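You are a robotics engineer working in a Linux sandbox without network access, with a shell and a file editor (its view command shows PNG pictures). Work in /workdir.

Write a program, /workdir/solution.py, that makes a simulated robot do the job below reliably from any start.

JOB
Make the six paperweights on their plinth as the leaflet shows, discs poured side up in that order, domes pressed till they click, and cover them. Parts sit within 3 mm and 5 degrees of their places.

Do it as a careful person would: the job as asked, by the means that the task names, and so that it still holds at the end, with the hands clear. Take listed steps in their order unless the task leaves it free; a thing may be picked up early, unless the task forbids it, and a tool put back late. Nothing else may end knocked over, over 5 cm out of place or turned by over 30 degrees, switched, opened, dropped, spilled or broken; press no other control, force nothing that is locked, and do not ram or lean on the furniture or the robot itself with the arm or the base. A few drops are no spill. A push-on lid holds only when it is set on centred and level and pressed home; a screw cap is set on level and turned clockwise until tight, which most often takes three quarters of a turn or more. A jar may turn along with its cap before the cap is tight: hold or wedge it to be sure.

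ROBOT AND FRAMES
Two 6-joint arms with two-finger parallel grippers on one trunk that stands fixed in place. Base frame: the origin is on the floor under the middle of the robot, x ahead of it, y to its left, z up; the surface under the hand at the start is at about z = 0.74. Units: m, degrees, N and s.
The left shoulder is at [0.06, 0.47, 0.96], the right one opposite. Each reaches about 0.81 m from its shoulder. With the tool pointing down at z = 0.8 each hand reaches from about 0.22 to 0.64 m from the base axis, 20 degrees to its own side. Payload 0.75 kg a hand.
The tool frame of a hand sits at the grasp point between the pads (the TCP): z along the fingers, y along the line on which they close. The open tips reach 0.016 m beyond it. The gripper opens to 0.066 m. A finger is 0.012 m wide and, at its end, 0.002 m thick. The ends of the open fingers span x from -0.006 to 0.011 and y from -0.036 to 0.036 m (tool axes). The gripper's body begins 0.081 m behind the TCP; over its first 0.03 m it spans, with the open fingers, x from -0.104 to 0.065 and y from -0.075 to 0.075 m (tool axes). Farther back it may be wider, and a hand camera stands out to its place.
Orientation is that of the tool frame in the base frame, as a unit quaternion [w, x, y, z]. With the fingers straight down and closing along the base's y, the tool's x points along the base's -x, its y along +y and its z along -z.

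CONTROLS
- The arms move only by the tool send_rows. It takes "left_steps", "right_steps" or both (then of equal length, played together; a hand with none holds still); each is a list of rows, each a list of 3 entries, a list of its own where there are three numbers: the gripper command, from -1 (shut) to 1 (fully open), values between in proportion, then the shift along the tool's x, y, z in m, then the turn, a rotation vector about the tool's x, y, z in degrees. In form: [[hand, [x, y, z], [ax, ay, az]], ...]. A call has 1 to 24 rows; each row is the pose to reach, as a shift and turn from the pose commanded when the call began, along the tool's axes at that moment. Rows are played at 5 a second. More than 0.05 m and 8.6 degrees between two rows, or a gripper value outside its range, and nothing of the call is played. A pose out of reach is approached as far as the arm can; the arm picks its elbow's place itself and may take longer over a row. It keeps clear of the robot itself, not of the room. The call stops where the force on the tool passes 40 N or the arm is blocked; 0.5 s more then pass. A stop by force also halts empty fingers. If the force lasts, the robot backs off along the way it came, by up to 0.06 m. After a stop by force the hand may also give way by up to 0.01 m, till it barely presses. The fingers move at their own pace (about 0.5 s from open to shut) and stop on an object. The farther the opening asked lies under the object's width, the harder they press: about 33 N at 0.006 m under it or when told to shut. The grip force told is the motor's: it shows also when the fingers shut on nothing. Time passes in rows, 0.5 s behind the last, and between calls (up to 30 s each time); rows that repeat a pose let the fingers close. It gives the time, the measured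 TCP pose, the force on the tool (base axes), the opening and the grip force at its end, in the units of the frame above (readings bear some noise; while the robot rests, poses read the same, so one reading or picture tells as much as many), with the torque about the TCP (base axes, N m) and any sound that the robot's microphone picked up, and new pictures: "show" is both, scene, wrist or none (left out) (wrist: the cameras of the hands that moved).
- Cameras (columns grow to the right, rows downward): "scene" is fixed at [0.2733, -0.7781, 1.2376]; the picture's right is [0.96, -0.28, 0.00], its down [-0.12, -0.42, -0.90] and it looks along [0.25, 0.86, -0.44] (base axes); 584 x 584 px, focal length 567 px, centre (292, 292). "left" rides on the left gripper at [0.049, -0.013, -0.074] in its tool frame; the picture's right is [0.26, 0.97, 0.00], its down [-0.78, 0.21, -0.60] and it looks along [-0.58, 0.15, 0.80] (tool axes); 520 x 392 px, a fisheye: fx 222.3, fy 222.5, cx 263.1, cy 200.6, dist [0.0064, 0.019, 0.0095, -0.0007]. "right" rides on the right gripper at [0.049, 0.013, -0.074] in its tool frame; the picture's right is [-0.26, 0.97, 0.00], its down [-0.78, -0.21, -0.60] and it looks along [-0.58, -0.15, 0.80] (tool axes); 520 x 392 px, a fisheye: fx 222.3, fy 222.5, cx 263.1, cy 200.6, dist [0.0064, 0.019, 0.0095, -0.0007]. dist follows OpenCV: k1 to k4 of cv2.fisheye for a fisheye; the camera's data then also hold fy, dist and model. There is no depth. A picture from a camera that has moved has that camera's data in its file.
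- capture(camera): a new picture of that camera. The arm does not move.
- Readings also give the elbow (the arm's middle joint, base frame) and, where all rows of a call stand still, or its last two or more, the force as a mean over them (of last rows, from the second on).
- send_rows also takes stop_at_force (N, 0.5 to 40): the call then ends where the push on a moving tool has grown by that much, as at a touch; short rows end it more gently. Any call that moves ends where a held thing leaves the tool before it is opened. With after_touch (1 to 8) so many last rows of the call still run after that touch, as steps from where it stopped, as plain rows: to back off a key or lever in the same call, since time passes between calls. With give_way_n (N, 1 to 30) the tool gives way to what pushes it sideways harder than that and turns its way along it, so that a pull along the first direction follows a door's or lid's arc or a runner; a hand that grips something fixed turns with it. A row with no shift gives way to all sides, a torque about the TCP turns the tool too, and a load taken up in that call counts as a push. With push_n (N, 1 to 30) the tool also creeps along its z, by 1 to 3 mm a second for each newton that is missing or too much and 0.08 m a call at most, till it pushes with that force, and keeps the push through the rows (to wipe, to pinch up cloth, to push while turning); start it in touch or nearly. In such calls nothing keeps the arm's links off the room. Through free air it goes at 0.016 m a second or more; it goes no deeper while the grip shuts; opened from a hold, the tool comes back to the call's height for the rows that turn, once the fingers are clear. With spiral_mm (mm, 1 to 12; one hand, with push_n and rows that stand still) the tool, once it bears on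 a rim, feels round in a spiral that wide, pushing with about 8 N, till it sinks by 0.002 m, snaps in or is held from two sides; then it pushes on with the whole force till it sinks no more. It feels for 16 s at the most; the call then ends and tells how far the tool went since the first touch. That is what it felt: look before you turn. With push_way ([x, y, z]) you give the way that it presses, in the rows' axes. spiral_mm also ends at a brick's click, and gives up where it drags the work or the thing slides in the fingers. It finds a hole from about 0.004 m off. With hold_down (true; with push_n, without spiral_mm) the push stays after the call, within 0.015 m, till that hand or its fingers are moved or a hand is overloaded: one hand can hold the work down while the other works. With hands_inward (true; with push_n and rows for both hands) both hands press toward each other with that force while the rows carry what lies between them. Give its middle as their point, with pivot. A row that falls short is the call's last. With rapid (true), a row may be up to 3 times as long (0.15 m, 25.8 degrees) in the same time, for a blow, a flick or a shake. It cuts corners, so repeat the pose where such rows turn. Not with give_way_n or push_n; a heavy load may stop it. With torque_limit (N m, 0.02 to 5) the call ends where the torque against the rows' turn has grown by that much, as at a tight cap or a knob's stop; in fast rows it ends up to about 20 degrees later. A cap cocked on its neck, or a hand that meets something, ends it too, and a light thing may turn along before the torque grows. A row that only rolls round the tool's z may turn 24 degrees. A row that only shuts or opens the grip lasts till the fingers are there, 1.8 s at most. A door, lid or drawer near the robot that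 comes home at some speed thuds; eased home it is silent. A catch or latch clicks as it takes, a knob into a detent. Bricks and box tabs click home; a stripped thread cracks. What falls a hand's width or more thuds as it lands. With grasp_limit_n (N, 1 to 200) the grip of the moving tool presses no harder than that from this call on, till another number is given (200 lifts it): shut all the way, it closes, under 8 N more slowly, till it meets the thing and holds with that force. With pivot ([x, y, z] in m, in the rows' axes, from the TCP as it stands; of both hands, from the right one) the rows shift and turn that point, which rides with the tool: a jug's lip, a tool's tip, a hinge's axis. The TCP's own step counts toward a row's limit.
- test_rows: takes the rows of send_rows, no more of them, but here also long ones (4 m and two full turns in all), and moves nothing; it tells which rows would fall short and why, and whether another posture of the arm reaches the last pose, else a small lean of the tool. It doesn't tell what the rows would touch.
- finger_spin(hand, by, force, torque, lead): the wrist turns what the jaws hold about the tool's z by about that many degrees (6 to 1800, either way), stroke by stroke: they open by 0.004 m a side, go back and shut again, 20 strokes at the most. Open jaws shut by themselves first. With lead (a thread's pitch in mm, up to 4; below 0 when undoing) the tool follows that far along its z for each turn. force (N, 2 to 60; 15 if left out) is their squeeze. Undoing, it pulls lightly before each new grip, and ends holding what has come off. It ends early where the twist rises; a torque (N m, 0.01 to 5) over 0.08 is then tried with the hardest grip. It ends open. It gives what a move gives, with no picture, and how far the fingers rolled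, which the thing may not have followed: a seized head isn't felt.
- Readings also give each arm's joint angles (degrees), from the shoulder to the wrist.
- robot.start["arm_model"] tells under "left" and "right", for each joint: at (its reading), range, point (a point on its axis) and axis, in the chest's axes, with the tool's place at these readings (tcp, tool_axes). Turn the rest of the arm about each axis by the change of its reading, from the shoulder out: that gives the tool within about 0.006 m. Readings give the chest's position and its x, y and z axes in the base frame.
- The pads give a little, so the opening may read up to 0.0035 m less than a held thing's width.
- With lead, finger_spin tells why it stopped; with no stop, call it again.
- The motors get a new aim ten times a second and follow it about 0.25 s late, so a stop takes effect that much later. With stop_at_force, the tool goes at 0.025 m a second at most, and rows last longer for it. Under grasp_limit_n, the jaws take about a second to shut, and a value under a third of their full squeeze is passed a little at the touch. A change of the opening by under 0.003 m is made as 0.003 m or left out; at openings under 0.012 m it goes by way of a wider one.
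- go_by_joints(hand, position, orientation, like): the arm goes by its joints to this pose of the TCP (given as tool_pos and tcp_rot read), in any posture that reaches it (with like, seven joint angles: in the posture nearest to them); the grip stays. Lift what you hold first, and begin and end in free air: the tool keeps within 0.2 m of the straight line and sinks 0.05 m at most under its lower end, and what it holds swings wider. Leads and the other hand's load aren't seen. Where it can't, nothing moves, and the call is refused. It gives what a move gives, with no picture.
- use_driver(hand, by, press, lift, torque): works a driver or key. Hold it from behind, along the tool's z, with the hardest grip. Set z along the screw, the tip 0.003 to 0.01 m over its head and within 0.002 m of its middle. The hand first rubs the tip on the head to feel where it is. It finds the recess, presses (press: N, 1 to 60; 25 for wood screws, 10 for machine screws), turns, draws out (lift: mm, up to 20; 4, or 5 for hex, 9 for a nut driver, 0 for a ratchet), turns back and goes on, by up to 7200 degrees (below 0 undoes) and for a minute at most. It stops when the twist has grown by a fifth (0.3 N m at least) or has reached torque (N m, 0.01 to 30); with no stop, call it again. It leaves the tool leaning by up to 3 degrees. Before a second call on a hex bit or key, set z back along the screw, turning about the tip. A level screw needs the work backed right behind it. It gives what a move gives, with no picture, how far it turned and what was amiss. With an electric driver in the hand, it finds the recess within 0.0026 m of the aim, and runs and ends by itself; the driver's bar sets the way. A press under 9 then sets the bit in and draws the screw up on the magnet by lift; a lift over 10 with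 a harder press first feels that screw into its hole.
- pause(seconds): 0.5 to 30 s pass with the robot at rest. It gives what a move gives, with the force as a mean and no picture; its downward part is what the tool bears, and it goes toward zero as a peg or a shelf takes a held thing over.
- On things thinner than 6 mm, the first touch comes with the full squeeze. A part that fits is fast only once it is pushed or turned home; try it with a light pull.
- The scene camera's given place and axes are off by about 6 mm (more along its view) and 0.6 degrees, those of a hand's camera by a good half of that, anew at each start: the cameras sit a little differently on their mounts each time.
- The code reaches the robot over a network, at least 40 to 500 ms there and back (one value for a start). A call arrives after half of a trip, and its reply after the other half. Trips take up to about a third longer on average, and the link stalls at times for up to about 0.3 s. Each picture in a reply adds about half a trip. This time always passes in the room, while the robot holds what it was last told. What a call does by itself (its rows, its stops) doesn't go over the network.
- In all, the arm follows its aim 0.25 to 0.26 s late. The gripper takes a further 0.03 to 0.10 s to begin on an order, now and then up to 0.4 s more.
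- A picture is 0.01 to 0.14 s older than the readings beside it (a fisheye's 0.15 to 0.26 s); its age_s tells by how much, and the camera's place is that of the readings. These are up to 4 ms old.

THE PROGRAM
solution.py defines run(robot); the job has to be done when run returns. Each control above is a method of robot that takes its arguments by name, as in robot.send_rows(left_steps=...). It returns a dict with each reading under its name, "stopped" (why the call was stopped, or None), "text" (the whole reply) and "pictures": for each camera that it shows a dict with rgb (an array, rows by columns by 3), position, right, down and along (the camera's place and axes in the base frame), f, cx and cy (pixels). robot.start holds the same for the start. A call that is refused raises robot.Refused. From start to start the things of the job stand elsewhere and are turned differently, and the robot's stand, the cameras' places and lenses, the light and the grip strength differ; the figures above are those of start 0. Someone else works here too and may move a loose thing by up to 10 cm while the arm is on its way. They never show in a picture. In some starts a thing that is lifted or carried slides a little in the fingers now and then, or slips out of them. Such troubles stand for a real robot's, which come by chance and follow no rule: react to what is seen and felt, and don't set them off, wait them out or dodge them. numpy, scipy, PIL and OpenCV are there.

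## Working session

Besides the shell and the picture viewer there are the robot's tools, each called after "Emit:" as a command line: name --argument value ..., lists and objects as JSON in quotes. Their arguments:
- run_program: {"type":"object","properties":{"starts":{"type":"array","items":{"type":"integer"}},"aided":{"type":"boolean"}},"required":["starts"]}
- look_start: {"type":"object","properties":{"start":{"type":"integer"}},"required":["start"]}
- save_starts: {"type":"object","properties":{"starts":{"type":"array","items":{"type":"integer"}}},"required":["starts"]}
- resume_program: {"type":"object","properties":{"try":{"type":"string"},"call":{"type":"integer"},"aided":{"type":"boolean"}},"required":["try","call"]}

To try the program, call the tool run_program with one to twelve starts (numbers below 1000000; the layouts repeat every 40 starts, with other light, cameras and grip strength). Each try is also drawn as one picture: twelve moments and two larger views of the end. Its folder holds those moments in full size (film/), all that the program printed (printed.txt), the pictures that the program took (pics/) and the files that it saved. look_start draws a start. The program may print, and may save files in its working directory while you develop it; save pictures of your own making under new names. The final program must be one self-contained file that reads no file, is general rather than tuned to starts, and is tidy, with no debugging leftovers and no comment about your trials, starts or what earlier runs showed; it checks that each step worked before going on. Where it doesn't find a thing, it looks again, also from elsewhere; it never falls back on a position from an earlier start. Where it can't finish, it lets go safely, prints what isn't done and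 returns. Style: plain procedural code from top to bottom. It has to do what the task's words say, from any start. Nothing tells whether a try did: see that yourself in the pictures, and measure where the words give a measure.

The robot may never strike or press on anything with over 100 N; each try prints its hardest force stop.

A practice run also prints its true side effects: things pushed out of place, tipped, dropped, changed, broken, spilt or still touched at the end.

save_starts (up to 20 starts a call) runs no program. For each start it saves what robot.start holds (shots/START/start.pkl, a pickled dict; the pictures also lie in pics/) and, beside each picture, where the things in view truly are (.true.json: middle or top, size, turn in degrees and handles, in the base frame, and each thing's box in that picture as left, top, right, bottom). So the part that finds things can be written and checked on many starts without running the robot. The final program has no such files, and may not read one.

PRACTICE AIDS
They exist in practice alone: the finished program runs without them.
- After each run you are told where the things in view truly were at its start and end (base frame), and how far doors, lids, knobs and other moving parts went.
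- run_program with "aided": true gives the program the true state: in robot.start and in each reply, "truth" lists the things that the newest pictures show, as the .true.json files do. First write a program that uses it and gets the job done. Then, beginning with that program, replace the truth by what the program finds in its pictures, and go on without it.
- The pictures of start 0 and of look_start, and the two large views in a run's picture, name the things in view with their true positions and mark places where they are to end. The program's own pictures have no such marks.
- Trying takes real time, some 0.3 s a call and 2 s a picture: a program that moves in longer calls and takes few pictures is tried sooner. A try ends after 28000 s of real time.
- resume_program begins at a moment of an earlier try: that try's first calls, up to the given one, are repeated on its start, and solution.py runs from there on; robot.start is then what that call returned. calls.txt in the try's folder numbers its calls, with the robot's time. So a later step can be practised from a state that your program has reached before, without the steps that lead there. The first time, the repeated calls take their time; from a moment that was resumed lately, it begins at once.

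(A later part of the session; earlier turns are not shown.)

```bash
cd /workdir; wc -l src/*.py; ls runs | tail
```

```text
  143 src/a_head.py
  117 src/b_kin.py
  150 src/c_vision.py
  163 src/d_plinth.py
   83 src/e_parts.py
  142 src/f_motion.py
  121 src/g_plinth_steps.py
  280 src/h_parts_steps.py
  171 src/i_cover.py
   47 src/j_run.py
 1417 total
017_start7
018_start7
019_start7
020_start2
020_start7
021_start0
021_start1
021_start13
021_start3
021_start4
```

```bash
cd /workdir; cat src/a_head.py src/b_kin.py src/c_vision.py
```

```text
"""Make six paperweights on their plinth, as the leaflet shows, and cover them.

The plinth is drawn to where both hands reach it upright, and serves as the gauge on which each arm
finds the errors of its joints. Every part is measured in the hand's camera before it is taken, again
in the hand over its place, and once more after it is let go. Lengths are in m, angles in degrees.
"""
import cv2
import numpy as np
from scipy import ndimage
from scipy.optimize import least_squares
from scipy.spatial.transform import Rotation

MM = 0.001
UP = np.array([0.0, 0.0, 1.0])
TABLE_Z, BOARD_Z, PLATE_Z = 0.740, 0.749, 0.765
TRAVEL_Z = 0.835                                 # at this height the hand carries a part clear over the others
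TIP = 16 * MM                                    # how far the fingertips reach beyond the TCP
FULL_OPENING = 66 * MM
PAD_X = 3 * MM                                   # the middle of the fingertips along the tool's x
# A finger in the tool's axes (mm), y counted from its pad: four corners about the tip, then the knuckle.
FINGER_OUTLINE = np.array([[-12.1, 2.4, -14], [-1.2, -0.6, 16], [8.9, -0.2, 16], [13.8, 16.2, -14],
                           [26, 25, -25], [32, 60, -35], [-10, 90, -75], [-40, 6, -70]])

PLATE_HALF = np.array([98.0, 65.0]) * MM         # the cream plate that holds the recesses
PLINTH_HALF = np.array([108.0, 75.0]) * MM
RECESS_RADIUS, RECESS_DEPTH, LEDGE_DEPTH = 22.1 * MM, 3.4 * MM, 10 * MM
COVER_HALF, COVER_WALL, COVER_HEIGHT = np.array([102.5, 69.5]) * MM, 3 * MM, 48.5 * MM
COVER_WEIGHT = 2.2                               # N
KNOB_Z = 58 * MM                                 # the underside of the cover's knob, over the cover's foot
# The leaflet's view from above, in the plinth's axes (x to the right, y to the back), in working order.
PLACES = {'pink': (66, -33), 'blue': (0, -33), 'yellow': (-66, -33),
          'purple': (66, 33), 'orange': (0, 33), 'teal': (-66, 33)}
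HUES = {'pink': 328, 'blue': 220, 'yellow': 52, 'purple': 272, 'orange': 24, 'teal': 174}

# Round parts (mm): solids and hulls as (radius, bottom, top), and the circles that show as (radius, height).
SETTING_BODY = [(21.1, 0, 11.7), (18.1, 11.7, 18.6)]
SETTING_RIMS = [(21.1, 0), (21.1, 11.7), (18.1, 11.7), (18.1, 18.6), (15.9, 18.6)]
SHAPES = {
    'setting': dict(solids=SETTING_BODY, hull=SETTING_BODY, circles=SETTING_RIMS + [(15.9, 10)], bore=15.9),
    'filled': dict(solids=SETTING_BODY, hull=SETTING_BODY, circles=SETTING_RIMS, bore=15.9),
    'dome': dict(solids=[(21.25, 0, 10.5)], hull=[(21.5, 0, 11), (16, 11, 17), (10, 17, 22)],
                 circles=[(21.25, 0), (21.4, 10.5), (17.35, 11.05)]),
    'disc': dict(solids=[(15, 0, 7)], hull=[(15, 0, 7)], circles=[(14.8, 0), (14.8, 7)]),
    'knob': dict(solids=[(11, 0, 12)], hull=[(11, 0, 12)], circles=[(11, 0), (11, 12)]),
}
WIDTH = {'setting': 42 * MM, 'dome': 44 * MM, 'disc': 30 * MM, 'knob': 22 * MM}
CLEAR = {'setting': 0.38, 'dome': 0.4, 'disc': 0.5, 'knob': 0.4}       # how well a part's edges show, at the least
# For the search from above: between which radii (mm) a part's rims lie, how high on it, and on what level.
RIMS = {'setting': (15.5, 22, 12 * MM, 0.759), 'dome': (15.5, 22, 12 * MM, 0.759),
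        'disc': (13.5, 16.5, 6 * MM, 0.759), 'knob': (9.5, 13.5, 12 * MM, 0.819)}
TIP_HEIGHT = {'setting': 6 * MM, 'dome': 3.5 * MM, 'disc': 4 * MM, 'knob': -MM}   # of the fingertips over its underside
SEAT_HEIGHT = {'setting': 0.0, 'disc': 10 * MM, 'dome': 12 * MM}       # over the floor of the recess
MOUTH_HEIGHT = {'setting': RECESS_DEPTH, 'disc': 18 * MM, 'dome': 18 * MM}   # where it would catch

SEATED = {'setting': 1.4, 'disc': 2.9, 'dome': 3.1}           # how high (mm) over its seat it may look
TIPPING = 10.0                                   # a part goes in tipped, so that its low edge finds the way

# Where a hand looks for loose parts; y counts toward its own side.
SEARCH_SPOTS = {'setting': [(0.46, 0.24), (0.59, 0.22), (0.5, 0.38)],
                'dome': [(0.46, 0.38), (0.59, 0.38), (0.5, 0.24)],
                'disc': [(0.49, 0.24), (0.58, 0.3), (0.49, 0.4)],
                'knob': [(0.6, 0.25), (0.6, 0.36), (0.48, 0.25)]}
WIDER_SEARCH = [(0.35, 0.28), (0.42, 0.1), (0.56, 0.08), (0.28, 0.12), (0.25, 0.35), (0.42, 0.52), (0.58, 0.52)]

JOINTS = [0, 1, 3, 4, 5, 6]                      # waist, shoulder, elbow, forearm roll, wrist pitch, wrist roll
UPPER_ARM, FOREARM, WRIST = 0.306, 0.300, 0.200
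STRETCH = 0.962                                  # beyond it, the joints' friction reads as a hard push
SHOULDER_STOP = 80.0                             # the upper arm's largest angle from the vertical
# How far a joint's aim has to lead it, turning up and turning down, and how that grows with its lever.
LEAD = np.array([[0.12, 1.73, 0.47, 0.35, -0.09, 0.18], [-0.15, 1.01, -0.2, -0.3, -0.48, -0.22]])
LEAD_PER_LEVER = np.array([[0, 2.6, 0, 0, -6, 0], [0, 4.7, 0, 0, -6, 0]])
STIFFNESS = np.array([38.0, 265.0, 227.0, 18.0, 37.0, 15.0])  # N m per radian


class Failed(Exception):
    """A step that could not be done."""


class Setback(Exception):
    """Something that calls for a new look and another try."""


class Slipped(Setback):
    """What was held has left the fingers."""


class BadGrip(Setback):
    """The held part has to be set down and taken anew."""


class PlinthMoved(Setback):
    """The plinth has to be looked for again."""


# ---------------------------------------------------------------- geometry

def turn(vector):
    """The rotation matrix of a rotation vector in radians."""
    return cv2.Rodrigues(np.asarray(vector, float))[0]


def turn_of(matrix):
    return Rotation.from_matrix(matrix).as_rotvec()


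def yawed(angle):
    return turn(UP * np.radians(angle))


def yaw_of(matrix):
    return np.degrees(np.arctan2(matrix[1, 0], matrix[0, 0]))


def wrapped(angle, period=360.0):
    return (angle + period / 2) % period - period / 2


def unit(vectors):
    return vectors / (np.linalg.norm(vectors, axis=-1, keepdims=True) + 1e-12)


def squared_up(columns):
    """The rotation matrix nearest to three roughly orthogonal axes."""
    u, _, vt = np.linalg.svd(np.array(columns, float).T)
    return u @ vt


def tilt_of(rot):
    return float(np.degrees(np.arccos(np.clip(rot[2, 2], -1, 1))))


def levelling(axis):
    """The least rotation that sets an axis upright."""
    return turn(unit(np.cross(axis, UP)) * np.arccos(np.clip(axis[2], -1, 1)))


def flat_distance(a, b):
    return float(np.hypot(a[0] - b[0], a[1] - b[1]))


def at_height(point, z):
    return np.array([point[0], point[1], z])


# ---------------------------------------------------------------- the arms' geometry

def make_arm(start, name):
    model = start['arm_model'][name]
    arm = dict(name=name, axis=unit(np.array(model['axis'], float))[JOINTS], point=np.array(model['point'])[JOINTS],
               zero=np.array(model['at'], float)[JOINTS], tcp=np.array(model['tcp']),
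               tcp_axes=squared_up(model['tool_axes']), chest=np.array(start['chest position']),
               errors=np.zeros(6), lead=LEAD.copy(), load=np.zeros(6), grip=1.0, held=None, clicked=False, sightings=[])
    arm['base'] = arm['chest'] + arm['point'][0]
    read_arm(arm, start)
    arm['aim'] = arm['joints'].copy()
    picture = start['pictures'][name]
    pos, rot = tool_pose(arm)
    arm['eye'] = rot.T @ (picture['position'] - pos)
    arm['eye_axes'] = rot.T @ squared_up([picture['right'], picture['down'], picture['along']])
    return arm


def chain(arm, joints):
    """The tool's position and rotation at these joint angles, and its motion per degree of each."""
    rot, pos, axes, points = np.eye(3), arm['chest'], [], []
    for axis, point, angle in zip(arm['axis'], arm['point'], joints - arm['zero']):
        axes.append(rot @ axis)
        points.append(rot @ point + pos)
        step = turn(axis * np.radians(angle))
        pos = pos + rot @ (point - step @ point)
        rot = rot @ step
    pos = pos + rot @ arm['tcp']
    return pos, rot @ arm['tcp_axes'], np.radians(np.hstack([np.cross(axes, pos - np.array(points)), axes]).T)


def solve_joints(arm, pos, rot, joints):
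    """The joint angles near the given ones that put the tool at this pose."""
    for _ in range(40):
        now, axes, jacobian = chain(arm, joints)
        miss = np.r_[pos - now, turn_of(rot @ axes.T)]
        if np.abs(miss).max() < 2e-6:
            break
        step = np.linalg.lstsq(jacobian, miss, rcond=None)[0]
        joints = joints + step / max(1.0, np.abs(step).max() / 15)
    return joints


def solve_point(arm, point, to, joints):
    """The joint angles that take a point of the tool to a place by the waist, shoulder and wrist pitch alone."""
    joints, used = joints.copy(), [0, 1, 4]
    for _ in range(6):
        pos, rot, jacobian = chain(arm, joints)
        moves = jacobian[:3] + np.cross(jacobian[3:].T, rot @ point).T
        joints[used] += np.linalg.solve(moves[:, used], to - pos - rot @ point)
    return joints


def read_arm(arm, reply):
    """Take the joint angles from a reply, refined by the tool's pose, since both are rounded."""
    name = arm['name']
    joints = np.array(reply[name + '_joint angles'])[JOINTS]
    pos, rot, jacobian = chain(arm, joints)
    told = Rotation.from_quat(np.roll(reply[name + '_tcp_rot'], -1)).as_matrix()
    miss = np.r_[reply[name + '_tool_pos'] - pos, turn_of(told @ rot.T), np.zeros(6)]
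    noise = np.repeat([0.1 * MM, np.radians(0.05), 0.035, 0.035], 3)
    arm['joints'] = joints + np.linalg.lstsq(np.vstack([jacobian, np.eye(6)]) / noise[:, None], miss / noise, rcond=None)[0]
    arm['opening'] = reply[name + '_opening']


def tool_pose(arm):
    """Where the tool truly is, as far as the errors of the joints are known."""
    return chain(arm, arm['joints'] + arm['errors'])[:2]


def bearing(arm, point):
    return np.degrees(np.arctan2(point[1] - arm['base'][1], point[0] - arm['base'][0]))


def outward(arm, point):
    return unit(at_height(point - arm['base'], 0))


def pointing_down(arm, point, roll=0.0, lean=0.0):
    """The tool's rotation over a point: the camera toward the shoulder, then rolled, then leaning outward."""
    return yawed(bearing(arm, point)) @ turn([0, -np.radians(lean), 0]) @ yawed(roll) @ np.diag([-1.0, 1.0, -1.0])


def gripping(arm, point, roll=0.0, lean=0.0):
    """Like pointing_down, but leaning about the line on which the fingers close, so that this stays level."""
    return yawed(roll) @ pointing_down(arm, point, 0.0, lean)


def attitude(arm, point, rot):
    """The roll and the lean for which pointing_down comes nearest to a rotation."""
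    local = yawed(-bearing(arm, point)) @ rot @ np.diag([-1.0, 1.0, -1.0])
    return yaw_of(local), np.degrees(np.arcsin(-local[0, 2]))


def can_reach(arm, pos, rot, pitch=-90.0):
    """Whether the arm reaches a pose with the shoulder short of its stop and the wrist pitched down so far."""
    wrist = pos - WRIST * rot[:, 2] - arm['chest'] - arm['point'][1]
    span = np.linalg.norm(wrist)
    if span > STRETCH * (UPPER_ARM + FOREARM):
        return False
    shoulder = np.arccos(wrist[2] / span) - np.arccos((UPPER_ARM ** 2 + span ** 2 - FOREARM ** 2) / (2 * UPPER_ARM * span))
    outward = unit(at_height(wrist, 0))
    forearm = unit(wrist - UPPER_ARM * (np.sin(shoulder) * outward + np.cos(shoulder) * UP))
    under = np.cross(np.cross(UP, outward), forearm)
    return np.degrees(shoulder) - arm['errors'][1] < SHOULDER_STOP and under @ rot[:, 2] >= np.sin(np.radians(pitch))


def least_lean(arm, point, roll=0.0):
    return next((lean for lean in range(50) if can_reach(arm, point, pointing_down(arm, point, roll, lean))), 50)



def within_reach(arm, pos, rot):
    """A position, drawn in toward the shoulder by as little as brings it within reach."""
    places = [pos - back * MM * outward(arm, pos) for back in range(0, 200, 2)]
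    return next((place for place in places if can_reach(arm, place, rot)), pos)

# ---------------------------------------------------------------- pictures

def make_view(arm, picture):
    """A picture with the best known place of its camera."""
    pos, rot = tool_pose(arm)
    view = dict(image=cv2.GaussianBlur(picture['rgb'].astype(np.float32), (0, 0), 0.6),
                focal=np.array([picture['f'], picture['fy']]), centre=np.array([picture['cx'], picture['cy']]),
                lens=np.r_[picture['dist'][::-1], 1.0], joints=arm['joints'].copy(), opening=arm['opening'],
                tool_pos=pos, tool_rot=rot, pos=pos + rot @ arm['eye'], rot=rot @ arm['eye_axes'])
    view['free'] = free_pixels(view, arm['held'])
    view['glare'] = cv2.erode((view['image'].min(2) > 238).astype(np.uint8), np.ones((3, 3), np.uint8))
    return view


def project(view, points):
    local = (points - view['pos']) @ view['rot']
    off_axis = np.hypot(local[..., 0], local[..., 1]) + 1e-9
    angle = np.minimum(np.arctan2(off_axis, local[..., 2]), 1.5)
    scale = angle * np.polyval(view['lens'], angle ** 2) / off_axis
    return local[..., :2] * scale[..., None] * view['focal'] + view['centre']


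def sample(image, pixels, mode=cv2.INTER_LINEAR):
    grid = pixels.astype(np.float32)
    return cv2.remap(image, grid if grid.ndim == 3 else grid[None], None, mode)


def is_free(view, points):
    return sample(view['free'], project(view, points), cv2.INTER_NEAREST).reshape(points.shape[:-1]) > 0


def free_pixels(view, held):
    """The mask of the pixels that show the room: within the lens's circle, past the fingers and what they hold."""
    free = np.zeros(view['image'].shape[:2], np.uint8)
    cv2.circle(free, tuple(int(c) for c in view['centre']), 240, 1, -1)
    free[:4] = free[-4:] = 0
    for side in (-1, 1):
        corners = (FINGER_OUTLINE * MM + [0, view['opening'] / 2, 0]) * [1, side, 1]
        outline = np.concatenate([np.linspace(a, b, 8) for a, b in zip(corners, np.roll(corners, -1, 0))])
        pixels = project(view, outline @ view['tool_rot'].T + view['tool_pos']).round().astype(np.int32)
        cv2.fillPoly(free, [pixels], 0)
        cv2.polylines(free, [pixels], True, 0, 7)
    if held:
        rings = [circle_edges((r + 2) * MM, z * MM, 24)[:, :3] for r, *heights in SHAPES[held['kind']]['hull'] for z in heights]
        pixels = project(view, (np.vstack(rings) @ held['rot'].T + held['pos']) @ view['tool_rot'].T + view['tool_pos'])
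        cv2.fillConvexPoly(free, cv2.convexHull(pixels.round().astype(np.int32)), 0)
    return free


def top_view(view, centre, half, z, step=MM):
    """The picture laid onto the level z: colours, what is seen of it, and each cell's place."""
    x, y = np.meshgrid(*[c + np.arange(-h, h, step) for c, h in zip(centre, half)], indexing='ij')
    cells = np.stack([x, y, np.full_like(x, z)], -1)
    return sample(view['image'], project(view, cells)), is_free(view, cells), cells


# An edge model has a row for each point: its place, the edge's direction, and 1 if the picture is
# brighter to the left of that direction as seen from above, -1 if darker, 0 if it may be either.

def line_edges(a, b, count, sign=0):
    a, b = np.asarray(a, float), np.asarray(b, float)
    points = a + (np.arange(count)[:, None] + 0.5) / count * (b - a)
    return np.c_[points, np.tile(unit(b - a), (count, 1)), np.full(count, sign)]


def circle_edges(radius, z, count, sign=0, centre=(0.0, 0.0)):
    angle = (np.arange(count) + 0.5) * 2 * np.pi / count
    c, s, none = np.cos(angle), np.sin(angle), np.zeros(count)
    return np.stack([centre[0] + radius * c, centre[1] + radius * s, none + z, -s, c, none, none + sign], 1)


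def box_edges(half, z, counts, sign=0):
    corners = [np.r_[half * way, z] for way in ((-1, -1), (1, -1), (1, 1), (-1, 1))]
    return np.vstack([line_edges(corners[i], corners[(i + 1) % 4], counts[i % 2], sign) for i in range(4)])


def edge_evidence(view, image, points, tangents, signs, reach, faint):
    """For each point, how much the picture looks like its edge at each quarter pixel across it."""
    pixels = project(view, points)
    along = unit(project(view, points + tangents * 0.1 * MM) - pixels)
    across = np.stack([along[:, 1], -along[:, 0]], 1)
    steps = np.arange(-4 * reach - 3, 4 * reach + 4) / 4
    grid = pixels[:, None] + steps[:, None] * across[:, None]
    strip = sum(sample(image, grid + k * along[:, None], cv2.INTER_CUBIC) for k in (-1, 0, 1)) / 3
    slope = (strip[:, 6:] - strip[:, :-6]).reshape(len(points), len(steps) - 6, -1) / 1.5
    slope = np.where(signs[:, None] == 0, np.sqrt((slope ** 2).mean(2)), np.maximum(0, slope.mean(2) * signs[:, None]))
    crest = ndimage.maximum_filter1d(slope, 13, axis=1) + 1e-6
    evidence = slope / (slope + faint) * (slope / crest) ** 3
    evidence[:, [0, -1]] = 0
    return pixels, across, evidence


def best_shift(evidence, gain, start, tries):
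    """The change of the parameters, in standard deviations, that lays the most points on edges."""
    random = np.random.default_rng(0)
    weights, axes = np.linalg.eigh(gain.T @ gain / len(gain))
    rows = np.arange(len(gain)) * evidence.shape[1]
    middle, last = evidence.shape[1] // 2, evidence.shape[1] - 1
    best = np.zeros((1, gain.shape[1]))
    for stride, blur in ((middle / 10, 1.0), (1.5, 0.7), (0.8, 0.4), (0.4, 0.25), (0.2, 0.25), (0.07, 0.25)):
        table = ndimage.gaussian_filter1d(evidence, 4 * blur, axis=1).ravel()
        width = 1 / np.sqrt(np.maximum(weights, 0) / stride ** 2 + 1 / min(1.2, stride) ** 2)
        count = tries if len(best) == 1 else tries // 4
        trial = best[np.arange(count) % len(best)] + random.standard_normal((count, len(width))) * width @ axes.T
        trial = np.vstack([best, trial])
        index = np.clip(trial @ (4 * gain.T) + (middle + 0.5), 0, last).astype(np.int32)
        score = 0.5 * table[index + rows].sum(1) - 0.5 * ((trial + start) ** 2).sum(1)
        best = trial[np.argsort(-score)[:30]]
    return best[0]


def fit_edges(view, model, pos, rot, spread, image=None, faint=4.0, tries=4000, masked=True):
    """Move an edge model till it lies on the picture's edges.

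    model(pos, rot) gives the edges that can be seen at that pose. The rows of spread are the ways in
    which the pose may be off (turn and shift, base axes), each by one standard deviation.
    Gives the pose, how well its edges show (0 to 1), and how many of its points were in view.
    """
    image = view['image'] if image is None else image
    state = np.zeros(len(spread))
    found = dict(pos=pos, rot=rot, quality=0.0, count=0)
    for most in (40, 6, 3):
        edges = model(found['pos'], found['rot'])
        arms, tangents = edges[:, :3] @ found['rot'].T, edges[:, 3:6] @ found['rot'].T
        keep = is_free(view, arms + found['pos']) if masked and len(edges) else np.ones(len(edges), bool)
        if keep.sum() < 12:
            return dict(found, quality=0.0, count=0)
        points, arms = arms[keep] + found['pos'], arms[keep]
        moves = np.cross(spread[:, None, :3], arms) + spread[:, None, 3:]
        slides = (project(view, points + 0.01 * moves) - project(view, points)) * 100
        reach = int(np.clip(2.5 * np.sqrt((slides ** 2).sum((0, 2)).mean()) + 2, 3, most))
        pixels, across, evidence = edge_evidence(view, image, points, tangents[keep], edges[keep, 6], reach, faint)
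        gain = (slides * across).sum(2).T
        shift = best_shift(evidence, gain, state, tries if most > 6 else min(tries, 2400))
        state = state + shift
        index = np.clip(4 * (gain @ shift + reach) + 0.5, 0, 8 * reach).astype(int)
        change = state @ spread
        telling = sample(view['glare'], pixels + across * (gain @ shift)[:, None], cv2.INTER_NEAREST)[0] == 0
        found = dict(pos=pos + change[3:], rot=turn(change[:3]) @ rot, count=int(telling.sum()),
                     quality=float(evidence[np.arange(len(points)), index] @ telling / max(telling.sum(), 1)))
    found['edges'] = edges[keep]  #DBG
    return found


def spread_of(turns, shifts, axes=np.eye(3)):
    """The spread of a pose from its errors about (degrees) and along (mm) the given axes."""
    rows = [np.r_[np.radians(t) * axis, 0, 0, 0] for t, axis in zip(turns, axes.T) if t]
    return np.array(rows + [np.r_[0, 0, 0, s * MM * axis] for s, axis in zip(shifts, axes.T) if s])
```

```bash
cd /workdir; cat src/d_plinth.py src/e_parts.py src/f_motion.py
```

```text
# ---------------------------------------------------------------- edge models

def crosses_cylinder(points, eye, radius, low, high):
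    """Whether the lines from the points to the eye pass through an upright cylinder about the origin."""
    way = eye - points
    rise = np.maximum(way[:, 2], 1e-6)
    first, last = np.maximum((low - points[:, 2]) / rise, 0), np.minimum((high - points[:, 2]) / rise, 1)
    nearest = -(points[:, :2] * way[:, :2]).sum(1) / ((way[:, :2] ** 2).sum(1) + 1e-12)
    closest = points[:, :2] + np.clip(nearest, first, last)[:, None] * way[:, :2]
    return (last > first) & (np.linalg.norm(closest, axis=1) < radius)


def in_sight(view, points, others):
    """Which points are not hidden by the given parts."""
    clear = np.ones(len(points), bool)
    for other in others:
        for radius, low, high in np.array(SHAPES[other['kind']]['hull']) * MM:
            clear &= ~crosses_cylinder((points - other['pos']) @ other['rot'], (view['pos'] - other['pos']) @ other['rot'],
                                       radius + 0.3 * MM, low, high + 0.3 * MM)
    return clear


def part_edges(kind, eye, count=44):
    """The circles and flanks of a round part that face an eye, all from the middle of its underside."""
    shape = SHAPES[kind]
    edges = [circle_edges(r * MM, z * MM, count) for r, z in shape['circles']]
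    for radius, low, high in np.array(shape['solids']) * MM:
        if np.hypot(*eye[:2]) > 1.5 * radius:
            for way in (-1, 1):
                angle = np.arctan2(eye[1], eye[0]) + way * np.arccos(radius / np.hypot(*eye[:2]))
                x, y = radius * np.cos(angle), radius * np.sin(angle)
                edges.append(line_edges([x, y, low], [x, y, high], count // 14))
    edges = np.vstack(edges)
    points, hidden = edges[:, :3], np.zeros(len(edges), bool)
    for radius, low, high in np.array(shape['solids']) * MM:
        hidden |= crosses_cylinder(points, eye, radius - 0.03 * MM, low, high - 0.03 * MM)
    if 'bore' in shape:
        mouth = points + (eye - points) * ((high - points[:, 2]) / (eye[2] - points[:, 2]))[:, None]
        inside = np.hypot(*points[:, :2].T) < (shape['bore'] + 0.1) * MM
        hidden[inside] = np.hypot(*mouth[inside, :2].T) > (shape['bore'] + 0.01) * MM
    return edges[~hidden]


def fit_part(view, kind, pos, rot, spread, others=(), above=-1.0, tries=6000, masked=True):
    """Fit a round part, less what other parts hide and what lies under a height on it."""
    def model(place, axes):
        edges = part_edges(kind, (view['pos'] - place) @ axes)
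        return edges[in_sight(view, edges[:, :3] @ axes.T + place, others) & (edges[:, 2] > above)]
    return dict(fit_edges(view, model, pos, rot, spread, faint=4.0, tries=tries, masked=masked), kind=kind)


def slot_centre(colour):
    return np.r_[PLACES[colour], 0] * MM


def parts_on(pos, rot, made):
    """The parts that stand on the plinth; made lists, by colour, the kinds that are in place."""
    return [dict(kind=kind, colour=colour, pos=pos + rot @ (slot_centre(colour) + (SEAT_HEIGHT[kind] - RECESS_DEPTH) * UP), rot=rot)
            for colour, kinds in made.items() for kind in kinds if kind != 'disc']


def fit_plinth(view, pos, rot, spread, made):
    """Fit the plate's edge and the rims of the recesses, less what the parts hide."""
    edges = np.vstack([box_edges(PLATE_HALF, 0, (56, 38), 1)] + [circle_edges(RECESS_RADIUS, 0, 36, -1, slot_centre(c)) for c in PLACES])

    def model(place, axes):
        return edges[in_sight(view, edges[:, :3] @ axes.T + place, parts_on(place, axes, made))]
    finished = sum(len(kinds) for kinds in made.values()) == 18       # the cover may then dim the plate
    return fit_edges(view, model, pos, rot, spread, view['image'].min(2), faint=2.5 if finished else 5.0, tries=16000)


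# ---------------------------------------------------------------- finding the plinth

def sight_axes(view, point):
    """Axes whose z runs from the camera to a point."""
    along = unit(point - view['pos'])
    across = unit(np.cross(view['rot'][:, 1], along))
    return np.stack([across, np.cross(along, across), along], 1)


def facing(rot, yaw):
    """Of the two turns in which the plinth looks the same, the one nearer to a yaw."""
    return rot if abs(wrapped(yaw_of(rot) - yaw)) <= 90 else rot @ yawed(180)


def speckle(view, fit):
    """How much the brightness varies along the border of a fitted plate: granite is speckled, wood is smooth."""
    ring = box_edges(PLATE_HALF + 4 * MM, -3.5 * MM, (56, 38))[:, :3] @ fit['rot'].T + fit['pos']
    brightness = sample(view['image'], project(view, ring))[0].mean(1)[is_free(view, ring)]
    return float(np.median(np.abs(np.diff(brightness)))) if len(brightness) > 30 else 0.0


def search_plinth(view, last_yaw, made):
    """Look all over the table's middle for a bright plate with a darker border; gives the best fit, or None."""
    step = 3 * MM
    colours, seen, cells = top_view(view, (0.46, 0.02), (0.32, 0.3), PLATE_Z, step)
    pale, seen = colours.min(2) * seen, seen.astype(np.float32)
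    grid = np.stack(np.meshgrid(*[np.arange(-48, 49) * step] * 2, indexing='ij'), -1)
    guesses = []
    for yaw in range(0, 180, 5):
        beyond = (np.abs(grid @ yawed(yaw)[:2, :2]) - PLATE_HALF).max(2)
        means = []
        for zone in ((beyond < -4 * MM) & (beyond > -25 * MM), (beyond > 3 * MM) & (beyond < 14 * MM)):
            kernel = zone.astype(np.float32) / zone.sum()
            share = cv2.filter2D(seen, -1, kernel, borderType=cv2.BORDER_CONSTANT)
            means.append(cv2.filter2D(pale, -1, kernel, borderType=cv2.BORDER_CONSTANT) / (share + 1e-3))
        score = (means[0] - means[1]) * np.minimum(share, 0.7)
        spot = np.unravel_index(score.argmax(), score.shape)
        guesses.append((score[spot], yaw, cells[spot]))
    tried, fits = [], []
    for _, yaw, pos in sorted(guesses, key=lambda guess: -guess[0]):
        if len(tried) < 4 and all(flat_distance(pos, p) > 0.02 or abs(wrapped(yaw - y, 180)) > 12 for p, y in tried):
            tried.append((pos, yaw))
            spread = np.vstack([spread_of([4, 4, 4], [0, 0, 0]), spread_of([0, 0, 0], [5, 5, 16], sight_axes(view, pos))])
            fits.append(fit_plinth(view, pos, facing(yawed(yaw), last_yaw), spread, made))
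    note('search', [(f['quality'], f['count'], speckle(view, f)) for f in fits])  #DBG
    fits = [fit for fit in fits if fit['quality'] > 0.4 and fit['count'] > 90 and speckle(view, fit) > 2.8]
    return max(fits, key=lambda fit: fit['quality'] * np.sqrt(fit['count'] * min(speckle(view, fit), 8)), default=None)


# ---------------------------------------------------------------- calibration

def calibrate_eye(arm, views):
    """Find where the camera sits on the hand, from the outline of the open fingers."""
    corners = FINGER_OUTLINE[:4] * MM + [0, views[0]['opening'] / 2, 0]
    edges = np.vstack([line_edges(corners[i] * [1, side, 1], corners[i + 1] * [1, side, 1], count, side)
                       for side in (-1, 1) for i, count in enumerate((14, 8, 14))])
    view = views[0]
    fit = fit_edges(view, lambda pos, rot: edges, view['tool_pos'], view['tool_rot'],
                    spread_of([0.15, 0.15, 0.15], [3.5, 3.5, 3.5]), np.max([v['image'] for v in views], 0),
                    faint=10.0, tries=30000, masked=False)
    note('eye', arm['name'], fit['quality'], view['tool_rot'].T @ (fit['pos'] - view['tool_pos']) / MM)  #DBG
    if fit['quality'] > 0.45:
        arm['eye'] = view['tool_rot'].T @ (view['pos'] - fit['pos'])
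    return fit['quality'] > 0.45


def record_sighting(arm, view, fit, stand):
    """Keep where the plate's corners lay for the camera; stand tells apart the plinth's places."""
    corners = np.array([[x * PLATE_HALF[0], y * PLATE_HALF[1], 0] for x in (-1, 1) for y in (-1, 1)]) * 0.7
    arm['sightings'].append(dict(joints=view['joints'], stand=stand, corners=corners,
                                 seen=(corners @ fit['rot'].T + fit['pos'] - view['pos']) @ view['rot'],
                                 pose=np.r_[fit['pos'][:2] / MM, yaw_of(fit['rot'])]))


def calibrate_joints(arm):
    """Find the joints' errors that make all sightings agree on a level plate; gives its latest pose."""
    stands = {s['stand']: s['pose'] for s in arm['sightings']}

    def misses(x):
        poses = dict(zip(stands, x[5:].reshape(-1, 3)))
        out = [x[:5] / 3.0]
        for s in arm['sightings']:
            pos, rot, _ = chain(arm, s['joints'] + np.r_[0, x[:5]])
            plate = s['corners'] @ yawed(poses[s['stand']][2]).T + np.r_[poses[s['stand']][:2] * MM, PLATE_Z]
            out.append(((s['seen'] @ arm['eye_axes'].T + arm['eye']) @ rot.T + pos - plate).ravel() / (2 * MM))
        return np.concatenate(out)
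    answer = least_squares(misses, np.r_[arm['errors'][1:], np.ravel(list(stands.values()))], loss='soft_l1')
    x = answer.x
    note('joints', arm['name'], x[:5], x[-3:], 'rms', np.sqrt((answer.fun[5:].reshape(-1, 12) ** 2).mean(1)) * 2)  #DBG
    arm['errors'] = np.r_[0, x[:5]]
    return np.r_[x[-3:-1] * MM, PLATE_Z], yawed(x[-1])


# ---------------------------------------------------------------- finding the round parts

def colours_at(view, fit, radius, z, near_side=False):
    """The colours on a circle of a fitted part, as far as they are in view."""
    ring = circle_edges(radius * MM, z * MM, 36)[:, :3] @ fit['rot'].T
    keep = is_free(view, ring + fit['pos'])
    if near_side:
        keep &= unit(at_height(view['pos'] - fit['pos'], 0)) @ ring.T > 0.3 * radius * MM
    return sample(view['image'], project(view, ring + fit['pos']))[0][keep]


def warmth(colours):
    """About 0 for steel, 0.4 for wood and 1 for brass."""
    return np.log((colours[..., 0] + 8) / (colours[..., 2] + 8))


def name_part(view, fit):
    """What a fitted round thing is, by its colours: a setting, a dome, a disc's colour, the cover's knob, or None."""
    if fit['kind'] == 'knob':
        colours = np.vstack([colours_at(view, fit, r, 12) for r in (5, 9)] + [colours_at(view, fit, 11, 6, True)])
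        fit['tone'] = np.percentile(warmth(colours), [30, 70]) if len(colours) else 0  #DBG
        return 'knob' if len(colours) > 40 and np.percentile(warmth(colours), 70) > 0.7 else None
    if fit['kind'] == 'disc':
        colours = np.vstack([colours_at(view, fit, r, 7) for r in (5, 9, 12.5)] + [colours_at(view, fit, 15, 4.5, True)])
        if len(colours) < 40:
            return None
        hue, saturation, _ = cv2.cvtColor(np.clip(colours[None], 0, 255) / 255, cv2.COLOR_RGB2HSV)[0].T
        vivid = saturation >= np.percentile(saturation, 70)
        mean = (saturation * np.exp(1j * np.radians(hue)))[vivid].mean()
        fit['tone'] = (np.degrees(np.angle(mean)) % 360, abs(mean))  #DBG
        return min(HUES, key=lambda c: abs(wrapped(np.degrees(np.angle(mean)) - HUES[c]))) if abs(mean) > 0.2 else None
    ring = np.vstack([colours_at(view, fit, 20, 11.5), colours_at(view, fit, 21.3, 8, True)])
    middle = np.vstack([colours_at(view, fit, r, 15) for r in (7, 13)])
    if min(len(ring), len(middle)) < 16:
        return None
    fit['tone'] = (np.percentile(warmth(ring), 70), np.median(warmth(middle)))  #DBG
    if np.percentile(1 - (ring[:, 2] + 8) / (ring[:, 1] + 8), 70) > 0.33 and np.percentile(warmth(ring), 70) > np.median(warmth(middle)) + 0.33:
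        return 'dome'
    return 'setting' if np.median(warmth(middle)) < 0.27 else None


def round_spots(view, centre, radii, z):
    """The places on a level about which edges run in circles between two radii (mm), the clearest first."""
    step = 1.25 * MM
    colours, seen, cells = top_view(view, centre, (0.2, 0.2), z, step)
    colours = cv2.GaussianBlur(colours, (0, 0), 0.8)
    slope = cv2.Sobel(colours, -1, 0, 1) / 8 + 1j * cv2.Sobel(colours, -1, 1, 0) / 8
    doubled = (slope ** 2).mean(2) / ((np.abs(slope) ** 2).mean(2) + 6) * seen
    grid = np.add.outer(np.arange(-20, 21), 1j * np.arange(-20, 21)) * step / MM
    ring = (np.abs(grid) >= radii[0]) & (np.abs(grid) <= radii[1])
    kernel = ring * np.exp(2j * np.angle(grid)) / ring.sum()
    score = sum(cv2.filter2D(np.float32(part(doubled)), -1, np.float32(part(kernel))) for part in (np.real, np.imag))
    peaks = (score == ndimage.maximum_filter(score, 25)) & (score > 0.22)
    return cells[peaks][np.argsort(-score[peaks])[:20]]


def measure_part(view, kind, pos, rot, doubt, tries=6000):
    """Fit and name a part, level if that explains the picture, or else tilted. Its place is least sure along doubt."""
    place = np.vstack([spread_of([0, 0, 0], [2.5, 2.5, 1.5]), np.r_[0, 0, 0, doubt]])
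    level, tilted = [fit_part(view, kind, pos, axes, np.vstack([spread_of([tilt, tilt, 0], [0, 0, 0]), place]), tries=count)
                     for axes, tilt, count in ((np.eye(3), 1, tries), (rot, 12, 2 * tries))]
    fit = tilted if tilted['quality'] > level['quality'] + 0.05 else level
    return dict(fit, name=name_part(view, fit), doubt=unit(fit['pos'] - view['pos']) * np.linalg.norm(doubt))


def is_clear(fit):
    """Whether a fit shows a part of its kind clearly enough to believe it."""
    named = fit['name'] in HUES if fit['kind'] == 'disc' else fit['name'] == fit['kind']
    return named and fit['count'] > 30 and fit['quality'] > CLEAR[fit['kind']]


def find_parts(view, centre, kind, plinth):
    """Fit a part of a kind to every round thing that a picture shows about a place."""
    *radii, rim, level = RIMS[kind]
    fits = []
    for spot in round_spots(view, centre, radii, level):
        sight = unit(spot - view['pos'])
        raised = spot + sight * (0.012 if kind == 'knob' else 0.009 + rim) / sight[2]
        on_plinth = (np.abs((raised - plinth[0]) @ plinth[1])[:2] < PLINTH_HALF).all()
        fits.append(measure_part(view, kind, (raised if on_plinth else spot) - rim * UP, np.eye(3), (14 if kind == 'knob' else 7) * MM * sight, tries=3000))
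    return [fit for fit in fits if fit['name'] and fit['count'] > 30]

# ---------------------------------------------------------------- moving

def play(robot, arm, aims, grip=None, look=False, **options):
    """Send joint aims to the arm as rows. Gives the last reply."""
    arm['grip'] = arm['grip'] if grip is None else float(np.clip(grip, -1, 1))
    steps = [arm['aim']]
    for aim in aims + [aims[-1]] * 2 * look:
        (pos, rot, _), (to, axes, _) = chain(arm, steps[-1]), chain(arm, aim)
        count = int(max(np.linalg.norm(to - pos) / 0.046, np.linalg.norm(turn_of(rot.T @ axes)) / 0.14)) + 1
        steps += list(np.linspace(steps[-1], aim, count + 1)[1:])
    for first in range(1, len(steps), 24):
        pos, rot, _ = chain(arm, arm['aim'])
        poses = [chain(arm, aim) for aim in steps[first:first + 24]]
        rows = [[arm['grip'], (rot.T @ (to - pos)).tolist(), np.degrees(turn_of(rot.T @ axes)).tolist()] for to, axes, _ in poses]
        show = 'wrist' if look and first + 24 >= len(steps) else 'none'
        reply = robot.send_rows(**{arm['name'] + '_steps': rows}, show=show, **options)
        read_arm(arm, reply)
        arm['aim'] = steps[first + len(rows) - 1]
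        trace(arm, reply)  #DBG
        arm['clicked'] |= 'snap' in reply['text'] or 'click' in reply['text']
        if reply['stopped']:
            arm['aim'], arm['load'] = arm['joints'].copy(), np.zeros(6)
            break
    if arm['held'] and (arm['opening'] < arm['held']['width'] - 6 * MM or 'left the tool' in str(reply['stopped'])):
        arm['held'] = None
        raise Slipped('a part slipped from the fingers')
    return reply


def follow(robot, arm, path, grip=None, look=False, push=None):
    """Lead the joints along a path of readings, each aimed ahead by what its friction holds back.

    With push, the tool is in touch with something and is to bear on it with that force (N, base axes).
    In free air, what the joints miss corrects their leads.
    """
    force = (0 * UP if push is None else push) + COVER_WEIGHT * UP * bool(arm['held'] and arm['held']['kind'] == 'knob')
    load = np.degrees(np.degrees(force @ chain(arm, path[-1])[2][:3]) / STIFFNESS)
    aim, anchor, way, aims = arm['aim'] - arm['load'], arm['joints'], np.zeros(6), []
    run = np.zeros(6)  #DBG
    for index, joints in enumerate(path):
        moving = np.abs(joints - anchor) > 0.03
        run = np.where(moving & (np.sign(joints - anchor) != way), 0, run) + np.abs(joints - anchor) * moving  #DBG
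        way, anchor = np.where(moving, np.sign(joints - anchor), way), np.where(moving, joints, anchor)
        leads = arm['lead'] + LEAD_PER_LEVER * np.degrees(chain(arm, joints)[2][2])
        aim = np.where(moving, joints + np.where(way > 0, *leads), aim)
        aims.append(aim + arm['load'] + (load - arm['load']) * min(1, (index + 1) / min(3, len(path))))
    arm['load'] = load
    reply = play(robot, arm, aims, grip, look)
    miss = arm['joints'] - path[-1]
    if push is None:
        if reply['stopped']:
            raise Setback('the arm was stopped on its way')
        arm['lead'] = arm['lead'] - 0.45 * np.clip(miss, -0.6, 0.6) * [way > 0, way < 0]
    keep('move', hand=arm['name'], joints=arm['joints'], aim=arm['aim'], way=way, run=run, free=push is None, opening=arm['opening'], step=path[-1] - path[max(-3, -len(path))])  #DBG
    note('   miss', miss, (chain(arm, arm['joints'])[0] - chain(arm, path[-1])[0]) @ yawed(bearing(arm, tool_pose(arm)[0])) / MM)  #DBG
    return reply


def path_through(arm, poses, stride):
    """Joint readings along straight lines through true tool poses, slowing toward the end."""
    pos, rot = tool_pose(arm)
    joints, path = arm['joints'] + arm['errors'], []
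    for index, (to, axes) in enumerate(poses):
        twist = turn_of(axes @ rot.T)
        count = int(max(1, np.ceil(np.linalg.norm(to - pos) / stride), np.ceil(np.linalg.norm(twist) / 0.11)))
        shares = list(np.arange(1, count + 1) / count)
        if index == len(poses) - 1:
            shares[-1:] = [1 - 0.45 / count, 1 - 0.15 / count, 1]
        for share in shares:
            joints = solve_joints(arm, pos + share * (to - pos), turn(share * twist) @ rot, joints)
            path.append(joints - arm['errors'])
        pos, rot = to, axes
    return path


def move(robot, arm, poses, grip=None, look=False, stride=0.03, push=None):
    return follow(robot, arm, path_through(arm, poses, stride), grip, look, push)


def ease(robot, arm, point, to, look=False, push=None):
    """Take a point of the tool a short way. The elbow, which moves in jerks, stays."""
    step = solve_point(arm, point, to, arm['joints'] + arm['errors']) - arm['errors'] - arm['joints']
    return follow(robot, arm, [arm['joints'] + share * step for share in (0.3, 0.6, 0.85, 1.0)], look=look, push=push)


def settle(robot, arm, point, to, slack):
    """Ease a point of the tool to a place till it is within the slack: outward, sideways and in height (mm)."""
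    for _ in range(5):
        pos, rot = tool_pose(arm)
        if (np.abs((pos + rot @ point - to) @ yawed(bearing(arm, to))) < np.array(slack) * MM).all():
            break
        ease(robot, arm, point, to)


def travel(robot, arm, pos, rot, grip=None, look=False, height=TRAVEL_Z):
    """Go to a pose, by way of a safe height unless it is close by. The wrist rolls the way that keeps it in its range."""
    now, axes = tool_pose(arm)
    z = max(height * (flat_distance(now, pos) > 0.02), min(now[2], pos[2]))
    first, last = within_reach(arm, at_height(now, max(z, now[2])), axes), within_reach(arm, at_height(pos, max(z, pos[2])), rot)
    (roll, lean), (new_roll, new_lean) = attitude(arm, now, axes), attitude(arm, pos, rot)
    count = int(max(1, np.ceil(flat_distance(now, pos) / 0.06), np.ceil(abs(new_roll - roll) / 40)))
    poses = [(first, axes)] if now[2] < z - 2 * MM else []
    for share in np.arange(1, count) / count:
        point = first + share * (last - first)
        between = roll + share * (new_roll - roll)
        slant = max(lean + share * (new_lean - lean), least_lean(arm, point, between))
        poses.append((point, pointing_down(arm, point, between, slant)))
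    return move(robot, arm, poses + [(last, rot)] * bool(pos[2] < z - MM) + [(pos, rot)], grip, look)


def set_opening(robot, arm, opening, look=False, **options):
    return play(robot, arm, [arm['aim']] * 2, grip_for(opening), look, **options)


def grip_for(opening):
    return 2 * opening / FULL_OPENING - 1


def view_of(robot, arm, reply):
    """The picture that came with a reply, or else a new one."""
    picture = reply['pictures'].get(arm['name']) or robot.capture(camera=arm['name'])['pictures'][arm['name']]
    view = dict(make_view(arm, picture), reply=reply)
    keep_view(arm, view, picture, reply)  #DBG
    return view


def look_at(robot, arm, point, distance, lean=0.0, roll=0.0, ahead=5.0):
    """Take a picture with a point in the clear part of it, below the fingers."""
    sight = np.array([-np.sin(np.radians(ahead)), 0, np.cos(np.radians(ahead))])
    for slant in np.arange(lean, 60, 4):
        rot = pointing_down(arm, point, roll, slant)
        pos = point - rot @ (arm['eye'] + distance * sight)
        if can_reach(arm, pos, rot):
            break
    return view_of(robot, arm, travel(robot, arm, pos, rot, None if arm['held'] else 1.0, look=True, height=0.86))


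def park(robot, arm):
    pos = at_height(arm['base'] + [0.26, 0, 0], 0.98)
    travel(robot, arm, pos, pointing_down(arm, pos), height=0.93)
```

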